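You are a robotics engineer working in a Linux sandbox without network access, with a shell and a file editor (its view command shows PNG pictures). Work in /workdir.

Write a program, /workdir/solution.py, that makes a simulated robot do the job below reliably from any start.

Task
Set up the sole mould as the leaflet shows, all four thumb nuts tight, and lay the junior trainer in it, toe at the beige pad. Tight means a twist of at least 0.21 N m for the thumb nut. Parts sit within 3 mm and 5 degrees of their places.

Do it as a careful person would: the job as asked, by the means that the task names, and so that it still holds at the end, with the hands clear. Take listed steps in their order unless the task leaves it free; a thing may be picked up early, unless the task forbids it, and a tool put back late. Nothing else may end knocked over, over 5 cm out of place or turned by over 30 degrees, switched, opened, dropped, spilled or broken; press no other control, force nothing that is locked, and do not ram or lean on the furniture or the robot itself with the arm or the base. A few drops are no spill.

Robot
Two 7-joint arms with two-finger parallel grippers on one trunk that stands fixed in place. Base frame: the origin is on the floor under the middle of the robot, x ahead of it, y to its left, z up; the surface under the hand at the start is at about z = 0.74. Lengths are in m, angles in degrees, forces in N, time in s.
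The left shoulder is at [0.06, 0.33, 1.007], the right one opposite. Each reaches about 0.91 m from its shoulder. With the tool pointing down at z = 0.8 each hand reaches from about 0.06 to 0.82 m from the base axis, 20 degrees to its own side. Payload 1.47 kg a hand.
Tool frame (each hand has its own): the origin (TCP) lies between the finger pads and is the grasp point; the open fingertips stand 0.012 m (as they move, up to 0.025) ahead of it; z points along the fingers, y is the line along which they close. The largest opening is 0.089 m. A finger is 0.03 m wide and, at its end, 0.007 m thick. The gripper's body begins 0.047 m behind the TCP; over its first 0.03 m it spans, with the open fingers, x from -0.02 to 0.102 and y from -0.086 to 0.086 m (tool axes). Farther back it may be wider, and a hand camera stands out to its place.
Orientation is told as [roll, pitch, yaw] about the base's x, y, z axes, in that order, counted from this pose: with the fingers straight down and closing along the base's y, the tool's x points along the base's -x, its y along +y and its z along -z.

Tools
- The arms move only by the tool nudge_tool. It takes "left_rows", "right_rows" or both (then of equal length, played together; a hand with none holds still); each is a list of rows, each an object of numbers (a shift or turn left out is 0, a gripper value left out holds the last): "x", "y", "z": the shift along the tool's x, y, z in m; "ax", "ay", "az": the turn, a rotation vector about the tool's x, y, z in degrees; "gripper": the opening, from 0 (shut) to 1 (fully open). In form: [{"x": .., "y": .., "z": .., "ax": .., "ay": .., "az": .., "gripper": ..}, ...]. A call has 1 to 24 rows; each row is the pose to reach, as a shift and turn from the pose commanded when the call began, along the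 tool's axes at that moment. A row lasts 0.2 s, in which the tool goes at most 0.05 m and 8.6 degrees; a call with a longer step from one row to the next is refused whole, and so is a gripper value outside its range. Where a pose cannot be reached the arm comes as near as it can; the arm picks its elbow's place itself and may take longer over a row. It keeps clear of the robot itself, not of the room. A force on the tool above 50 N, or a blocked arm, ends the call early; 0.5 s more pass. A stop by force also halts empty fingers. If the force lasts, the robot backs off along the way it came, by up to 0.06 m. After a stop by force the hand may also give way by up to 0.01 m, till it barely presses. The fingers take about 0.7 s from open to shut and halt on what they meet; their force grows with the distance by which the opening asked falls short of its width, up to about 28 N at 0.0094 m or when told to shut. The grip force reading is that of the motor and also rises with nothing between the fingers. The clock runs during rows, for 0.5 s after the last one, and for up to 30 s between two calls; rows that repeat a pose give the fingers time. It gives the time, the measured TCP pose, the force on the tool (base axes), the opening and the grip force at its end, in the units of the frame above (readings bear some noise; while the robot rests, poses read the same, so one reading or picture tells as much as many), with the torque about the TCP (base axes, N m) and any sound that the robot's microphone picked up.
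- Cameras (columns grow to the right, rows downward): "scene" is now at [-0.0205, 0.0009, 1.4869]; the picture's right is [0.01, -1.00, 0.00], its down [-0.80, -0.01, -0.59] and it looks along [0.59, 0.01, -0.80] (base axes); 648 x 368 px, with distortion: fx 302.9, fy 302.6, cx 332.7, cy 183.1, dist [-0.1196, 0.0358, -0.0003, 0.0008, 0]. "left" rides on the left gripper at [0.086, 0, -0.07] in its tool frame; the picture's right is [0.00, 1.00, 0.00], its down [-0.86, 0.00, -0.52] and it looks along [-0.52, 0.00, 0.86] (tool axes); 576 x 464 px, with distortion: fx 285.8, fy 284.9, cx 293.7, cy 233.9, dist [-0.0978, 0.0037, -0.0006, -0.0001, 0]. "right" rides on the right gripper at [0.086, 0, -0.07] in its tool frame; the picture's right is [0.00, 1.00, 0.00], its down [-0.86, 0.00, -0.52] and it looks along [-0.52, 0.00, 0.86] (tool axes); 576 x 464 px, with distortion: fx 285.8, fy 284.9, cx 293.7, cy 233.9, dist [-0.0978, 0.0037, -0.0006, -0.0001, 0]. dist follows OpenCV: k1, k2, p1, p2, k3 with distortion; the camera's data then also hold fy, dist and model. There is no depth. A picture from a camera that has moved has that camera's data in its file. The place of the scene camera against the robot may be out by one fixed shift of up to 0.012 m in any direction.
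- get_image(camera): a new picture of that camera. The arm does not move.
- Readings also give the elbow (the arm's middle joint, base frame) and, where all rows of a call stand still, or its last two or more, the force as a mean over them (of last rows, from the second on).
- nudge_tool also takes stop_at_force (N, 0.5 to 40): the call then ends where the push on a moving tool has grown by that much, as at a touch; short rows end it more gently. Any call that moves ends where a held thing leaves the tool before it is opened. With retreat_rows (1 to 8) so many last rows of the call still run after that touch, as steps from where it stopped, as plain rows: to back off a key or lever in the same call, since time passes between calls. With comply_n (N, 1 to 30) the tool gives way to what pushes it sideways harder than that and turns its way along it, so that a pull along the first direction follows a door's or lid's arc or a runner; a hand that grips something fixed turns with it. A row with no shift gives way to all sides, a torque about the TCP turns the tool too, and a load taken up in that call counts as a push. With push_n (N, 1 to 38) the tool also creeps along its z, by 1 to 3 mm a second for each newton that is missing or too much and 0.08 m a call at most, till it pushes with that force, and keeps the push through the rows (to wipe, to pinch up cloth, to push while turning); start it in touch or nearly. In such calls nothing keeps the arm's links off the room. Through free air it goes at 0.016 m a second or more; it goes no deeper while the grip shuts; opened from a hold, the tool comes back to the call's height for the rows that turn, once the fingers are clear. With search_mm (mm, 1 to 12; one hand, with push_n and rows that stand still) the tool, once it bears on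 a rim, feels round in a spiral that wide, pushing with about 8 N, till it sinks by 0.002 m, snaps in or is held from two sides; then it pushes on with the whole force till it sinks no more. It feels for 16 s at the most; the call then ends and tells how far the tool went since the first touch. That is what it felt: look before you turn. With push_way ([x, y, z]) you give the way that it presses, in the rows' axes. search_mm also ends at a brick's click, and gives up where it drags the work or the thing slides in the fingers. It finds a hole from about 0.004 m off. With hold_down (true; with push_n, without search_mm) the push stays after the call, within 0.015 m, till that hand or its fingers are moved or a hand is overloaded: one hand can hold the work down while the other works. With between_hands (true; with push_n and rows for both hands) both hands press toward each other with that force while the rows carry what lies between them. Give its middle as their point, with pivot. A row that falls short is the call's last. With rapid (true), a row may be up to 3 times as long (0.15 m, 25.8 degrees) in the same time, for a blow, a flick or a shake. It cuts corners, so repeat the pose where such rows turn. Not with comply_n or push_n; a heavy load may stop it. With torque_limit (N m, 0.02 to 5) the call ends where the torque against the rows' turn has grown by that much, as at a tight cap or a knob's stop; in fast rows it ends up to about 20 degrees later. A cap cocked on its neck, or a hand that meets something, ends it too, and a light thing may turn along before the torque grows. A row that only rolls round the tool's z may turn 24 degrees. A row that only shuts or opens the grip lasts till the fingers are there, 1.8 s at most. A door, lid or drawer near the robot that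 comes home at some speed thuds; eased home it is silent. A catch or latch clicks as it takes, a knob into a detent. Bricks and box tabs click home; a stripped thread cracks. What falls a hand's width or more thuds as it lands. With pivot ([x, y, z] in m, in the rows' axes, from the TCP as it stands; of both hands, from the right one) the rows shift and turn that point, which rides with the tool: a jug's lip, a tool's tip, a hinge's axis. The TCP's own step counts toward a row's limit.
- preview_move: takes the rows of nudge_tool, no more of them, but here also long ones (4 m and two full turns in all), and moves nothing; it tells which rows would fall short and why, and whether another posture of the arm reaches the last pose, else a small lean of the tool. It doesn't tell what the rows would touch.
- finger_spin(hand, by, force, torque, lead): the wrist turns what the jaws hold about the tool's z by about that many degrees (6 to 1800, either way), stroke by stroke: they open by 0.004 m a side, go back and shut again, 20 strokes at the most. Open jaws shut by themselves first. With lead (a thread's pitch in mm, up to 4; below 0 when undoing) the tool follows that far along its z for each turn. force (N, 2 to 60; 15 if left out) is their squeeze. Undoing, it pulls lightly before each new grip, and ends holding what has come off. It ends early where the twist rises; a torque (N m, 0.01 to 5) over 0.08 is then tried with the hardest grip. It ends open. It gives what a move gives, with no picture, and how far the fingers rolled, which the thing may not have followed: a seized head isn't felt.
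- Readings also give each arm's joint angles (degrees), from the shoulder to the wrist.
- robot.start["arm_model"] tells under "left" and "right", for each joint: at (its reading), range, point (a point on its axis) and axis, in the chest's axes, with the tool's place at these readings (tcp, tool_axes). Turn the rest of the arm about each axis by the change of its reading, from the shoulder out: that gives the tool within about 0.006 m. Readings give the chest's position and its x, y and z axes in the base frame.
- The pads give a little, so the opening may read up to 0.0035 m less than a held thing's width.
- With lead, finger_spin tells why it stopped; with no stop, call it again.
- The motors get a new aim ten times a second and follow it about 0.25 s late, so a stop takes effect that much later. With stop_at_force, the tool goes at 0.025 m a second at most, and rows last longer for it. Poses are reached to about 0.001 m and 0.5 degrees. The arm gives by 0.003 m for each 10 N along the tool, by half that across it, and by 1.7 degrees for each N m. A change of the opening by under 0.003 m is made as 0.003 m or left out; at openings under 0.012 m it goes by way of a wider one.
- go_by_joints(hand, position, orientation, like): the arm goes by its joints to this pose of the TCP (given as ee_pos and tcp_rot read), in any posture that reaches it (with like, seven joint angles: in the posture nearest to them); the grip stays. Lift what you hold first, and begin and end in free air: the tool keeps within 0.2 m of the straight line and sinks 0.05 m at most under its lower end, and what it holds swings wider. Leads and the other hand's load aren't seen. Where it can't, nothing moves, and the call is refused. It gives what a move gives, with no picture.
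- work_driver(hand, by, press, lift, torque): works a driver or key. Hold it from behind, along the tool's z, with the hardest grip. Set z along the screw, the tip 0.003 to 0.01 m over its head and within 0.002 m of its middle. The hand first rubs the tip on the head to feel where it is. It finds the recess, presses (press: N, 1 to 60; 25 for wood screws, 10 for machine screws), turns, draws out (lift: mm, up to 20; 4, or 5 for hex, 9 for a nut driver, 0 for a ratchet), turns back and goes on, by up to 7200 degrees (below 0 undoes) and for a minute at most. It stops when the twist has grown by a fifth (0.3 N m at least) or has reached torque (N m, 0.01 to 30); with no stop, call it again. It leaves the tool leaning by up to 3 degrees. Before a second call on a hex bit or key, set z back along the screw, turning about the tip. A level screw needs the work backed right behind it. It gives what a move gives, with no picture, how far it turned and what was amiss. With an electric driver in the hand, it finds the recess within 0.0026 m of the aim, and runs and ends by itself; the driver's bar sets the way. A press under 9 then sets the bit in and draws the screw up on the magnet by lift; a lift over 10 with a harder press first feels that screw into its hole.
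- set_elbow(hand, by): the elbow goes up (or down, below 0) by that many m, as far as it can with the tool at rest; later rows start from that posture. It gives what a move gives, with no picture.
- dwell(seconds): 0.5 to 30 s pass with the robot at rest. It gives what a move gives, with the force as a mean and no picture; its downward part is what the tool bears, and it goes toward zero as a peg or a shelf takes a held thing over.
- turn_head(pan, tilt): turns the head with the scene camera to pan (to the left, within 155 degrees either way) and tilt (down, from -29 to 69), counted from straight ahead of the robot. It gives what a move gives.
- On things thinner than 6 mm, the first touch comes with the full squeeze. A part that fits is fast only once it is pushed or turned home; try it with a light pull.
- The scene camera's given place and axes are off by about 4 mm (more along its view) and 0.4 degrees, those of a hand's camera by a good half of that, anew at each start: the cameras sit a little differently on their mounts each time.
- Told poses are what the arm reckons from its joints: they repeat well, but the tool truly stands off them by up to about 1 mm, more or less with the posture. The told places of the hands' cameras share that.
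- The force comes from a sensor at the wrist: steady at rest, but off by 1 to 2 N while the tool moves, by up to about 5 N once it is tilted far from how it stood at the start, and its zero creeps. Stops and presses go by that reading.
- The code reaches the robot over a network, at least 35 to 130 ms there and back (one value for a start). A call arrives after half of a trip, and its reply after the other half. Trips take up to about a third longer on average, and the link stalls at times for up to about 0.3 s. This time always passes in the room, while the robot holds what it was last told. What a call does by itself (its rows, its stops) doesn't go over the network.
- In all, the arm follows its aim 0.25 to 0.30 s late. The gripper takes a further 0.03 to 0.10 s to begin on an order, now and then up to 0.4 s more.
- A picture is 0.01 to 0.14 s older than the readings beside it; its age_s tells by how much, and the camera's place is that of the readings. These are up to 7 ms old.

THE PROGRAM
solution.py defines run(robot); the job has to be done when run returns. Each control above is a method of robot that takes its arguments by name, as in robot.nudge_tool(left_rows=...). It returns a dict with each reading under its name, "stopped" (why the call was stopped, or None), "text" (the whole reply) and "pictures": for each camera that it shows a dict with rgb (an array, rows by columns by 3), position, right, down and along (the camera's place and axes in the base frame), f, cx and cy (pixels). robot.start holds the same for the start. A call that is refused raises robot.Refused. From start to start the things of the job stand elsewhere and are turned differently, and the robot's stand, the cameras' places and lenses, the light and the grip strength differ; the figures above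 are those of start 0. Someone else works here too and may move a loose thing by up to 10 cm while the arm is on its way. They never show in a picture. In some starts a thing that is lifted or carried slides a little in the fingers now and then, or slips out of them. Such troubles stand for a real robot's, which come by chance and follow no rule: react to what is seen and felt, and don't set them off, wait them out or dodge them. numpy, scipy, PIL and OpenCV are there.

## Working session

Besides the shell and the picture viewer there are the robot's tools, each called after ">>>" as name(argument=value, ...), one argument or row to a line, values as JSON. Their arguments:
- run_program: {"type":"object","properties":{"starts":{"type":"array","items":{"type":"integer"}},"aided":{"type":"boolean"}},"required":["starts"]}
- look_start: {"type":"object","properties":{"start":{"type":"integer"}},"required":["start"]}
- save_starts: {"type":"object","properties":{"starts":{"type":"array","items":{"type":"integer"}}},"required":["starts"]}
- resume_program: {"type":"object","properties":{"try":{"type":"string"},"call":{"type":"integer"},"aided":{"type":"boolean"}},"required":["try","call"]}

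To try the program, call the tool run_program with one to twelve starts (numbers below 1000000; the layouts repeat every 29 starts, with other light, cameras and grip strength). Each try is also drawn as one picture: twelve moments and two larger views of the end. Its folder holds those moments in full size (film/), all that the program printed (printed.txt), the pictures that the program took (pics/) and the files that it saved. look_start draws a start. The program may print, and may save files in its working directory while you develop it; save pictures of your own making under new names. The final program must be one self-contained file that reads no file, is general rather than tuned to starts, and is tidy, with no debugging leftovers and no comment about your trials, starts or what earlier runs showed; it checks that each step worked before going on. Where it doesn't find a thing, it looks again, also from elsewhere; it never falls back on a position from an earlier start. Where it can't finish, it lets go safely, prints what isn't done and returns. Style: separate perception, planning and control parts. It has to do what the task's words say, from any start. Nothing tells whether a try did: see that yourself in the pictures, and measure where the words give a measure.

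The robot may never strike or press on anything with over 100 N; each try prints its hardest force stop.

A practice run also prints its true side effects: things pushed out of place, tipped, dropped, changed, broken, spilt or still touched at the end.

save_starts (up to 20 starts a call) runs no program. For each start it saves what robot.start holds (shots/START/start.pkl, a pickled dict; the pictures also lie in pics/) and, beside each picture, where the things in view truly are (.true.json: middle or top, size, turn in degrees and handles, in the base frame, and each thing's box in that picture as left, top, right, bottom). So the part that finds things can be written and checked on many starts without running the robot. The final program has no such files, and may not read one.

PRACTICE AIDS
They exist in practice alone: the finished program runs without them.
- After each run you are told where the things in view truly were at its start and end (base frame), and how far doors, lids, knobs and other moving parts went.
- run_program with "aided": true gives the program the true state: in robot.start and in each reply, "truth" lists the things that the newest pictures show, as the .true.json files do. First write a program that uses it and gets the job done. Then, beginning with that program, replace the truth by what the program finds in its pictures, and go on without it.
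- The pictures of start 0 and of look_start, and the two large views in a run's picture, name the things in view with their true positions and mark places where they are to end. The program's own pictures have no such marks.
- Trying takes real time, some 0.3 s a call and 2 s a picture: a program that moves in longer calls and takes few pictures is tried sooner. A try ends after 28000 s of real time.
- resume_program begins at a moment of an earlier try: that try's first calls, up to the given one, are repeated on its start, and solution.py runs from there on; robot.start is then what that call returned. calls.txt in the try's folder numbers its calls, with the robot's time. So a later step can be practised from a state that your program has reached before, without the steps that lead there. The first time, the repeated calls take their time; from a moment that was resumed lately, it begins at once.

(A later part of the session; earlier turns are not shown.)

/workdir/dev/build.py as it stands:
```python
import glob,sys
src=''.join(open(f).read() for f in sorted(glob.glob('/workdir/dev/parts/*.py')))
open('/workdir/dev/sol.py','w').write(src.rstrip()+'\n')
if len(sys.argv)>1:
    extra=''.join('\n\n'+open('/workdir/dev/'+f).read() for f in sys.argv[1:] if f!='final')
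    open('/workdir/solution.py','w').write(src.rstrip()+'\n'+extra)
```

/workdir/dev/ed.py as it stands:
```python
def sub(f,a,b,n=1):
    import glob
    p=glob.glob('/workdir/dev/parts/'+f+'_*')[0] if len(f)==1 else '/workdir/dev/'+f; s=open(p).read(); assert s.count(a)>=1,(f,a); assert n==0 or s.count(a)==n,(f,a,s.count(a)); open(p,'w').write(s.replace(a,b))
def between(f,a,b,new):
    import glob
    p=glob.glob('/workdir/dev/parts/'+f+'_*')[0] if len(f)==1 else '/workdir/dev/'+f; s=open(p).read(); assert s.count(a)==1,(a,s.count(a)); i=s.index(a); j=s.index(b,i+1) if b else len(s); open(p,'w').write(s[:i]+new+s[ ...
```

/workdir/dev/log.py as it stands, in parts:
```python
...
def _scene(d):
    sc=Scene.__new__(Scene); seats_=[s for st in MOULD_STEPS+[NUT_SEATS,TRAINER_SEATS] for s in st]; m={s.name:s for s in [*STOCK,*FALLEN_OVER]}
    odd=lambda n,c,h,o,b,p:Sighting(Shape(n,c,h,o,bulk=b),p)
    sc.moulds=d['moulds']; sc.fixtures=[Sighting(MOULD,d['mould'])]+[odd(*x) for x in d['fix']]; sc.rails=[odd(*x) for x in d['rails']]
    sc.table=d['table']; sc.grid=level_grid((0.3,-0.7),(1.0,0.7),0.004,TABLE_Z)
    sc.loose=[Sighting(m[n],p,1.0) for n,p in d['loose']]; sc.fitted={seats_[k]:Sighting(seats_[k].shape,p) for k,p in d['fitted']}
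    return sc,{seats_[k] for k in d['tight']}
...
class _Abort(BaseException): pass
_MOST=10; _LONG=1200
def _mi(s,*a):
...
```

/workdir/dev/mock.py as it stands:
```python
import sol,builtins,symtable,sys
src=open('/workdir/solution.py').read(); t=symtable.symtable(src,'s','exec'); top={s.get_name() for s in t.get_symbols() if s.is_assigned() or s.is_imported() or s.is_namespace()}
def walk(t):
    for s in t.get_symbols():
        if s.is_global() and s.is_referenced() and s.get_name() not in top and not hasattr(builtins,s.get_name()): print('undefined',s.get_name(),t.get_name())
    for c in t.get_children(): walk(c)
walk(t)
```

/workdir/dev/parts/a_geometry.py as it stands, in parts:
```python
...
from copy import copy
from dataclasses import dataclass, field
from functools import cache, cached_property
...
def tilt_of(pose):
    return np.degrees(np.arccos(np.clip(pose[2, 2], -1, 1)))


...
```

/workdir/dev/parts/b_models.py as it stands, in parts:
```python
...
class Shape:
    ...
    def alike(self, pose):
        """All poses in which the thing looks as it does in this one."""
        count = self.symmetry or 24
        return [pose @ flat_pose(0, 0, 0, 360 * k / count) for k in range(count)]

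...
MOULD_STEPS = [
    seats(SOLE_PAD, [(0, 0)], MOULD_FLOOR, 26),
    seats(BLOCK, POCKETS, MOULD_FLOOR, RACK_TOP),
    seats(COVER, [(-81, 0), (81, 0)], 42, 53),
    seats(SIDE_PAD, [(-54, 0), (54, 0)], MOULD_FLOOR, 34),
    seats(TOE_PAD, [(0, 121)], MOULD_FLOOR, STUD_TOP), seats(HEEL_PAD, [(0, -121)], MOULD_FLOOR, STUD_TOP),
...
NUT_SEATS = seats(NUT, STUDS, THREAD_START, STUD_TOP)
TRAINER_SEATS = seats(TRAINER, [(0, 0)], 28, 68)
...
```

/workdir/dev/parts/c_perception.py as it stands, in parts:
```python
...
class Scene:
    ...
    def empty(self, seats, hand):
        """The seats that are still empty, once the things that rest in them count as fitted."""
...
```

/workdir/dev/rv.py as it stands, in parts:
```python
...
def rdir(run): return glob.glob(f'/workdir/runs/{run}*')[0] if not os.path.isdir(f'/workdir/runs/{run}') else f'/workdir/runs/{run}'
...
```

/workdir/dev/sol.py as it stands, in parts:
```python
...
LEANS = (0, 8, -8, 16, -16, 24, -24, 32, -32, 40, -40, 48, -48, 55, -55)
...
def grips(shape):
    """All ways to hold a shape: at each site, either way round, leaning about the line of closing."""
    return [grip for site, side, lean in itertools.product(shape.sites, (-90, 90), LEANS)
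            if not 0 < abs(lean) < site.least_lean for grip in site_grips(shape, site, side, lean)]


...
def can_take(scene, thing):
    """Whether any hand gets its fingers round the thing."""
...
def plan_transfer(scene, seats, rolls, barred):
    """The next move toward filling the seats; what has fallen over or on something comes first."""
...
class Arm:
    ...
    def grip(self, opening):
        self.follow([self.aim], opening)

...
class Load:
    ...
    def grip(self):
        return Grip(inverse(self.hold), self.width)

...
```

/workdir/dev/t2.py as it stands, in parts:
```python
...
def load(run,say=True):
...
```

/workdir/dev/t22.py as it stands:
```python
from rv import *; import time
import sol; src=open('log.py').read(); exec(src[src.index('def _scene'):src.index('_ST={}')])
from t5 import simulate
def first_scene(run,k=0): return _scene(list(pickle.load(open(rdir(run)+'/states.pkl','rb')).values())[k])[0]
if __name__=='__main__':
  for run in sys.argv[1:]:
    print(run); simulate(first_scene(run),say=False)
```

```bash
cd /workdir/dev; cat > t45.py <<'EOF'
from t22 import *; from t22 import _scene
for a in sys.argv[1:]:
    run,n=a.split(':'); n=int(n)
    ST=pickle.load(open(rdir(run)+'/states.pkl','rb')); k=max(x for x in ST if x<=n); sc=_scene(ST[k])[0]
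    step=next(st for st in MOULD_STEPS+[NUT_SEATS,TRAINER_SEATS] if any(s not in sc.fitted for s in st) and any(t.shape.kind is st[0].shape for t in sc.loose))
    print(a,k,step[0].shape.name)
    for it in range(7):
        e=sc.empty(step,'left')
        if not e or not any(t.shape.kind is step[0].shape for t in sc.loose): break
        t=time.time(); p=plan_transfer(sc,e,{'left':0,'right':0},set())
        if not p: print('   none %.0fs'%(time.time()-t),[(x.shape.name,(x.place*1000).round(),round(tilt_of(x.pose)),can_take(sc,x)) for x in sc.loose if x.shape.kind is step[0].shape]); break
        print('   ',p.thing.shape.name,(p.thing.place*1000).round(),p.hand,'lean',p.grip.lean,'w %.0f cost %.1f'%(p.grip.width*1000,p.cost),'->',(p.goal[:3,3]*1000).round(),'' if p.seat in e else 'RELAY','%.0fs'%(time.time()-t))
        th=p.thing; th.pose=p.goal
        if th.shape.righted and tilt_of(p.goal)>45:
            th.pose=min((al@th.shape.righting for al in th.shape.alike(p.goal)),key=tilt_of); th.shape=th.shape.righted
EOF
for r in 11 18 21 4 19 12; do echo "== $r"; grep -n "STUCK" ../runs/024_start$r/log.txt | head -5; done; (./py t22.py 024_start12 024_start11 024_start18 &  ./py t22.py 024_start21 024_start19 024_start4 > /tmp/o2; wait; cat /tmp/o2) 2>&1 | grep -v strokes
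```

```text
== 11
220:[208 466s] STUCK no hand can take the wall block
755:[707 1700s] STUCK a junior trainer was not found
== 18
260:[253 666s] STUCK no hand can take the wall block
== 21
311:[297 844s] STUCK no hand can take the wall block
480:[433 1076s] STUCK a slotted cover could not be put in
671:[604 1632s] STUCK a yellow side pad could not be put in
== 4
284:[270 453s] STUCK no hand can take the slotted cover
== 19
378:[357 675s] STUCK no hand can take the slotted cover
1296:[1122 1534s] STUCK a yellow side pad could not be put in
== 12
210:[201 328s] STUCK no hand can take the slotted cover
024_start12
  slotted cover    right site 0 lean -40 cost 24.3 open +7 pick [765.  68.] roll 110->37 RELAY [ 536. -220.] 13.0s
024_start11
  wall block       left  site 0 lean   8 cost 6.2 open +15 pick [786. 346.] roll -8->72 RELAY [516. 144.] 5.3s
  toe clamp plate  left  site 0 lean  24 cost 7.2 open +15 pick [607. 448.] roll -114->17 RELAY [ 588. -200.] 1.0s
024_start18
  wall block       left  site 0 lean  16 cost 4.9 open +15 pick [813. 315.] roll -13->77 RELAY [496. 156.] 2.1s
  toe clamp plate  left  site 0 lean  24 cost 4.9 open +15 pick [559. 490.] roll -45->71  0.0s
024_start21
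  wall block       left  site 0 lean  55 cost 8.6 open +15 pick [896. 331.] roll -74->-96 RELAY [508.  52.] 2.3s
  junior trainer   right site 0 lean   0 cost 4.1 open +29 pick [ 546. -543.] roll -7->27  0.0s
024_start19
  wall block       left  site 0 lean  24 cost 5.3 open +15 pick [848. 288.] roll 5->-76 RELAY [444. 100.] 2.0s
  toe clamp plate  left  site 0 lean -24 cost 5.3 open +15 pick [598. 359.] roll 5->156 RELAY [ 596. -252.] 0.9s
  junior trainer   right site 0 lean   0 cost 4.1 open +29 pick [ 529. -456.] roll -5->31  0.0s
024_start4
  wall block       left  site 0 lean  40 cost 5.1 open +15 pick [879. 304.] roll 51->154  0.0s
  toe clamp plate  left  site 0 lean  40 cost 6.0 open +15 pick [569. 415.] roll 97->79  0.0s
  junior trainer   right site 0 lean   0 cost 4.1 open +29 pick [ 568. -426.] roll -3->36  0.0s
```

```bash
cd /workdir/dev; (timeout 500 ./py t45.py 024_start11:208 024_start18:253 024_start12:201 &  timeout 500 ./py t45.py 024_start21:297 024_start4:270 024_start19:357 > /tmp/o2; wait; cat /tmp/o2) 2>&1
```

```text
024_start11:208 208 wall block
    beige toe pad [584. 226. 740.] left lean 0 w 57 cost 0.3 -> [712. 280. 740.] RELAY 1s
    wall block on its side [611. 231. 740.] right lean 55 w 34 cost 6.1 -> [572. 295. 752.] RELAY 0s
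    wall block [572. 284. 740.] left lean -16 w 22 cost 0.8 -> [513. -72. 758.]  0s
024_start18:253 253 wall block
    wall block on its side [664. 185. 738.] left lean 0 w 24 cost 12.4 -> [720. 308. 740.] RELAY 6s
    wall block on its side [720. 308. 740.] left lean -32 w 34 cost 2.1 -> [726. 298. 752.] RELAY 0s
    wall block [720. 308. 740.] left lean 0 w 22 cost 0.9 -> [513. -71. 758.]  0s
024_start12:201 201 slotted cover
    slotted cover [765.  68. 740.] right lean -40 w 8 cost 24.3 -> [ 536. -220.  740.] RELAY 13s
    slotted cover [ 536. -220.  740.] left lean 8 w 30 cost 0.2 -> [555. 191. 782.]  0s
024_start21:297 297 wall block
   none 2s [('wall block on its side', array([599., -11., 759.]), 30, False)]
024_start4:270 270 slotted cover
    slotted cover [ 572. -113.  740.] right lean 0 w 8 cost 19.4 -> [ 600. -188.  740.] RELAY 13s
    slotted cover [ 600. -188.  740.] right lean 0 w 30 cost 0.1 -> [555.  92. 782.]  0s
024_start19:357 357 slotted cover
   none 6s [('slotted cover', array([562.,  13., 762.]), 20, False)]
```

```bash
cd /workdir/dev; ./py t33.py 024_start21 297 "wall block on its side"; cp ../tmp/a.png ../tmp/b.png; ./py t33.py 024_start19 357 "slotted cover"; cat drops.py; cat lv.py
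```

```text
297 [598.64 -10.58 759.19] 86.0872667102845 29.924898386166486
left 140
   ((np.float64(0.5), 'mould base'), np.float64(18.7), 55, 0, [0.0, 20.0])
   ((np.float64(0.0), 'wall block'), np.float64(16.3), 32, 0, [3.0, 0.0])
   ((np.float64(0.0), 'wall block'), np.float64(16.3), -32, 0, [3.0, 0.0])
   ((np.float64(0.0), 'wall block'), np.float64(15.3), 24, 0, [3.0, 0.0])
   ((np.float64(0.0), 'wall block'), np.float64(15.3), -24, 0, [3.0, 0.0])
right 159
   ((np.float64(0.0), 'wall block'), np.float64(16.3), 32, 0, [3.0, 0.0])
   ((np.float64(0.0), 'wall block'), np.float64(16.3), -32, 0, [3.0, 0.0])
   ((np.float64(0.0), 'wall block'), np.float64(15.3), 24, 0, [13.0, 0.0])
   ((np.float64(0.0), 'wall block'), np.float64(15.3), 24, 0, [3.0, 0.0])
   ((np.float64(0.0), 'wall block'), np.float64(15.3), -24, 0, [3.0, 0.0])
357 [561.81  13.29 761.89] 90.18717224580719 19.753285062655213
left 565
   ((np.float64(0.0), 'wall block'), np.float64(69.2), 48, 24, [11.0, 43.0])
   ((np.float64(0.0), 'wall block'), np.float64(67.4), 40, 24, [11.0, 41.0])
   ((np.float64(0.0), 'wall block'), np.float64(67.4), 40, 24, [11.0, 29.0])
   ((np.float64(0.0), 'wall block'), np.float64(67.4), -40, 24, [11.0, 29.0])
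   ((np.float64(0.0), 'wall block'), np.float64(66.3), 48, 24, [11.0, 8.0])
right 457
   ((np.float64(0.0), 'wall block'), np.float64(69.2), 48, -24, [11.0, 27.0])
   ((np.float64(0.0), 'wall block'), np.float64(67.4), 40, -24, [11.0, 29.0])
   ((np.float64(0.0), 'wall block'), np.float64(64.4), 40, -24, [11.0, -6.0])
   ((np.float64(0.0), 'wall block'), np.float64(59.1), 48, -12, [11.0, 27.0])
   ((np.float64(0.0), 'wall block'), np.float64(57.3), 40, -12, [11.0, 29.0])
import sys,re,glob
for d in sys.argv[1:]:
  for f in sorted(glob.glob(f'/workdir/runs/{d}*/log.txt')):
    Ls=open(f).read().split('\n'); plan=''; zg=0; out=[]
    for i,l in enumerate(Ls):
        if ' PLAN ' in l: plan=re.sub(r' at \[.*?\]',' ',l.split('PLAN ')[1]).split(' skew')[0]
        m=re.search(r'\. nudge \w (\d+) .*?\[ *(\S+) +(\S+) +(\S+) *\] F',l)
        if m and 'stop_at_force' in l: g=[float(m.group(k)) for k in (2,3,4)]
        if 'held thing left' in l and m and 'MISHAP' not in l:
            p=[float(m.group(k)) for k in (2,3,4)]
            after=[re.search(r'vs truth.*?tilt \d+',x) for x in Ls[i:i+25] if (' rest ' in x or 'ABOUT' in x)]
            out.append('  %s DROP %s | %s up %.0f along %.0f | %s'%(l.split()[0],plan,re.search(r'row \d+',l).group(0)+'/'+m.group(1),p[2]-g[2],((p[0]-g[0])**2+(p[1]-g[1])**2)**.5,[re.sub(' +',' ',a.group(0)) for a in after if a][:1]))
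        if 'SLID' in l: out.append('  %s SLID %s %s'%(l.split()[0],plan,re.sub(' +',' ',l.split('d(tool)')[1])[:90]))
        if 'has been moved' in l and 'MISHAP' in l: out.append('  %s MOVED %s'%(l.split()[0],plan))
    print(f.split('/')[3]); print('\n'.join(out[:14])) if out else 0
from t22 import *; from t22 import _scene
def lost(run,n): return [r for r in recs(run) if r['kind']=='lost' and r['n']==n][-1]
def redo(run,r):
    V=[view(run,v) for v in r['views']]; sc=_scene(r['state'])[0]; g=r['guess'] and Sighting(SH[r['guess'][0]],r['guess'][1])
    t=time.time(); s=find_lost(SH[r['shape']],V,r['near'],sc.things,g); return V,s,time.time()-t
def tile(v,c,S,size,half):
    uv=v.project(c[None])[0]; h=half*v.focal[0]/np.linalg.norm(c-v.pose[:3,3]); sc=size/2/h; A=np.array([[sc,0,size/2-uv[0]*sc],[0,sc,size/2-uv[1]*sc]])
    im=cv2.warpAffine(np.clip(v.image,0,255).astype(np.uint8)[...,::-1],A,(size,size),flags=cv2.INTER_CUBIC)
    for s in S:
        P=apply(s.pose,s.shape.edges_from(apply(inverse(s.pose),v.pose[:3,3]))[:,:3])
        for u,w in v.project(P)[v.shows(P)]@A[:,:2].T+A[:,2]: cv2.circle(im,(int(u*16),int(w*16)),11,(0,0,255),-1,16,4)
    return im
if __name__=='__main__':
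    ims=[]; size=int(os.environ.get('SZ',230))
    for a in sys.argv[1:]:
        run,ns=a.split(':')
        for n in ns.split(','):
            r=lost(run,int(n))
            if os.environ.get('REDO'): V,s,dt=redo(run,r); print(run,n,*((s.shape.name,(s.place*1000).round(),round(yaw_of(s.pose)),round(tilt_of(s.pose)),round(s.support,2)) if s else ('none',)),'%.0fs'%dt)
            else: V=[view(run,v) for v in r['views']]; s=r['got'] and Sighting(SH[r['got'][0]],r['got'][1])
            near=s is None or os.environ.get('NEAR'); c=r['near']+UP*.02 if near else apply(s.pose,s.shape.middle); half=float(os.environ.get('H',0)) or (0.15 if near else max(s.shape.extent*1.5,0.035))
            T=[tile(v,c,[s] if s else [],size,half) for v in V]; cv2.putText(T[0],'%s %s'%(run[9:],n),(3,14),0,.5,(255,255,0)); ims+=T
    cv2.imwrite('/workdir/tmp/a.png',mont(ims,int(os.environ.get('C',6))))
```

```bash
cd /workdir/dev; grep "LOST?" ../runs/024_start21/log.txt | awk '{print $1}' | tr '\n' ' '; echo; grep "LOST?" ../runs/024_start19/log.txt | awk '{print $1}' | tr '\n' ' '; grep "LOST?" ../runs/024_start21/log.txt | sed -n 1,12p | cut -c1-170
```

```text
[93 [188 [197 [204 [245 [454 [518 [526 [534 [542 [550 [558 [566 [576 [584 [594 [602 [673 [750 [770 [819 
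[96 [183 [222 [284 [297 [335 [357 [923 [1151 [1180 [1211 [1240 [1271 [1300 [1329 [1360 [1389 [1420 [1449 [1480 [93 191s]   LOST? wall block wall block on its side [676.6  136.98 740.16] yaw 37.1 tilt 2.2 sup 91 vs truth [ 1.23 -0.8   0.15] -73.9 tilt 90 30.3s
[188 413s]   LOST? wall block not found near [597.32  -9.69 740.  ] 43.5s
[197 468s]   LOST? wall block not found near [450.   0. 740.] 26.5s
[204 514s]   LOST? wall block wall block on its side [599.09  -4.07 764.1 ] yaw 90.9 tilt 30.1 sup 89 vs truth [ 1.79 -0.57  0.62] 0.9 tilt 60 31.8s
[245 671s]   LOST? wall block wall block [ 761.95 -129.46  739.84] yaw 39.5 tilt 0.0 sup 100 vs truth [-0.05  0.54 -0.16] -0.5 tilt 0 3.3s
[454 1112s]   LOST? yellow side pad yellow side pad on its side [ 550.47 -110.29  767.8 ] yaw 88.3 tilt 0.2 sup 90 vs truth [ 0.5 -0.3 -0.2] 12.3 tilt 90 8.2s
[518 1230s]   LOST? yellow side pad yellow side pad on its side [552.76 -20.37 784.06] yaw 95.6 tilt 8.6 sup 73 vs truth [ 1.6  -3.06 -6.04] 5.6 tilt 37 14.2s
[526 1265s]   LOST? yellow side pad yellow side pad on its side [551.51 -15.31 789.58] yaw 97.4 tilt 18.6 sup 81 vs truth [ 0.4   0.04 -0.89] 7.4 tilt 37 15.9s
[534 1302s]   LOST? yellow side pad yellow side pad on its side [550.78 -14.7  788.71] yaw 97.6 tilt 19.5 sup 79 vs truth [-0.27  0.49 -1.8 ] 7.6 tilt 37 14.6s
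[542 1338s]   LOST? yellow side pad yellow side pad on its side [551.55 -14.61 788.46] yaw 97.4 tilt 19.4 sup 80 vs truth [ 0.65  0.54 -2.05] 7.4 tilt 37 17.4s
[550 1376s]   LOST? yellow side pad yellow side pad on its side [550.63 -14.76 788.74] yaw 97.4 tilt 18.8 sup 79 vs truth [-0.23  0.47 -1.74] 7.4 tilt 37 15.5s
[558 1414s]   LOST? yellow side pad yellow side pad on its side [551.68 -14.57 788.72] yaw 97.6 tilt 19.8 sup 81 vs truth [ 0.58  0.6  -1.81] 7.6 tilt 37 15.3s
```

```bash
cd /workdir/dev; SZ=260 C=3 H=0.075 ./py lv.py 024_start21:204 024_start19:357
```

```text
(no output)
```

View /workdir/tmp/a.png

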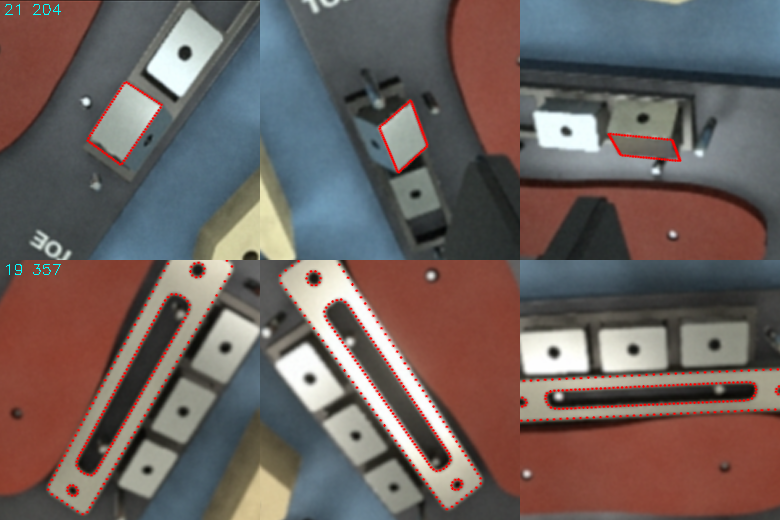

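```bash
cd /workdir/dev; cat > /tmp/e2.py <<'EOF'
from ed import *
sub('a',"from dataclasses import dataclass, field","from dataclasses import dataclass, field, replace")
sub('e','''    """All ways to hold a shape: at each site, either way round, leaning about the line of closing."""
    return [grip for site, side, lean in itertools.product(shape.sites, (-90, 90), LEANS)
''','''    """All ways to hold a shape: at each site or just by its rim, either way round, leaning about the line of closing."""
    shallow = [replace(site, low=shape.height - 4, handicap=site.handicap + 30) for site in shape.sites if not shape.soft]
    return [grip for site, side, lean in itertools.product(dict.fromkeys(shape.sites + shallow), (-90, 90), LEANS)
''')
EOF
./py /tmp/e2.py; python3 build.py; timeout 500 ./py t45.py 024_start21:297 024_start19:357;  ./py t33.py 024_start21 297 "wall block on its side";  ./py t33.py 024_start19 357 "slotted cover"
```

```text
024_start21:297 297 wall block
    wall block on its side [599. -11. 759.] right lean 16 w 34 cost 25.0 -> [ 596. -408.  740.] RELAY 17s
    wall block on its side [ 596. -408.  740.] right lean -32 w 34 cost 2.1 -> [ 596. -419.  752.] RELAY 0s
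    wall block [ 596. -408.  740.] right lean 0 w 22 cost 0.9 -> [597.  -9. 758.]  0s
024_start19:357 357 slotted cover
   none 13s [('slotted cover', array([562.,  13., 762.]), 20, False)]
297 [598.64 -10.58 759.19] 86.0872667102845 29.924898386166486
left 280
   ((np.float64(3.0), 'wall block on its side'), np.float64(53.8), 55, 0, [0.0, 22.0])
   ((np.float64(3.0), 'wall block on its side'), np.float64(51.0), 48, 0, [0.0, 20.0])
   ((np.float64(3.0), 'wall block on its side'), np.float64(48.2), 40, 0, [0.0, 16.0])
   ((np.float64(3.0), 'wall block'), np.float64(50.2), 40, 0, [3.0, 0.0])
   ((np.float64(3.0), 'wall block'), np.float64(50.2), -40, 0, [3.0, 0.0])
right 324
   ((np.float64(3.5), 'wall block on its side'), np.float64(46.2), 24, 0, [13.0, 0.0])
   ((np.float64(3.5), 'wall block on its side'), np.float64(33.2), 24, 0, [13.0, 0.0])
   ((np.float64(3.5), 'wall block on its side'), np.float64(32.2), 24, 0, [13.0, 0.0])
   ((np.float64(3.0), 'wall block'), np.float64(50.2), 40, 0, [3.0, 0.0])
   ((np.float64(3.0), 'wall block'), np.float64(50.2), -40, 0, [3.0, 0.0])
357 [561.81  13.29 761.89] 90.18717224580719 19.753285062655213
left 1140
   ((np.float64(0.0), 'wall block'), np.float64(112.7), 55, 36, [11.0, 24.0])
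   ((np.float64(0.0), 'wall block'), np.float64(109.9), 48, 36, [11.0, 26.0])
   ((np.float64(0.0), 'wall block'), np.float64(109.9), -48, 36, [11.0, 26.0])
   ((np.float64(0.0), 'wall block'), np.float64(107.1), 40, 36, [11.0, 40.0])
   ((np.float64(0.0), 'wall block'), np.float64(104.2), 40, 36, [11.0, 5.0])
right 932
   ((np.float64(0.0), 'wall block'), np.float64(112.7), 55, -36, [11.0, 46.0])
   ((np.float64(0.0), 'wall block'), np.float64(112.7), 55, -36, [11.0, -24.0])
   ((np.float64(0.0), 'wall block'), np.float64(112.7), -55, -36, [11.0, 46.0])
   ((np.float64(0.0), 'wall block'), np.float64(112.7), -55, -36, [11.0, -24.0])
   ((np.float64(0.0), 'wall block'), np.float64(109.9), 48, -36, [11.0, 44.0])
```

```bash
cd /workdir/dev; sed -i 's/_MOST=10; _LONG=1200/_MOST=22; _LONG=1600/' log.py; python3 mock.py; python3 build.py log.py
```

```text
(no output)
```

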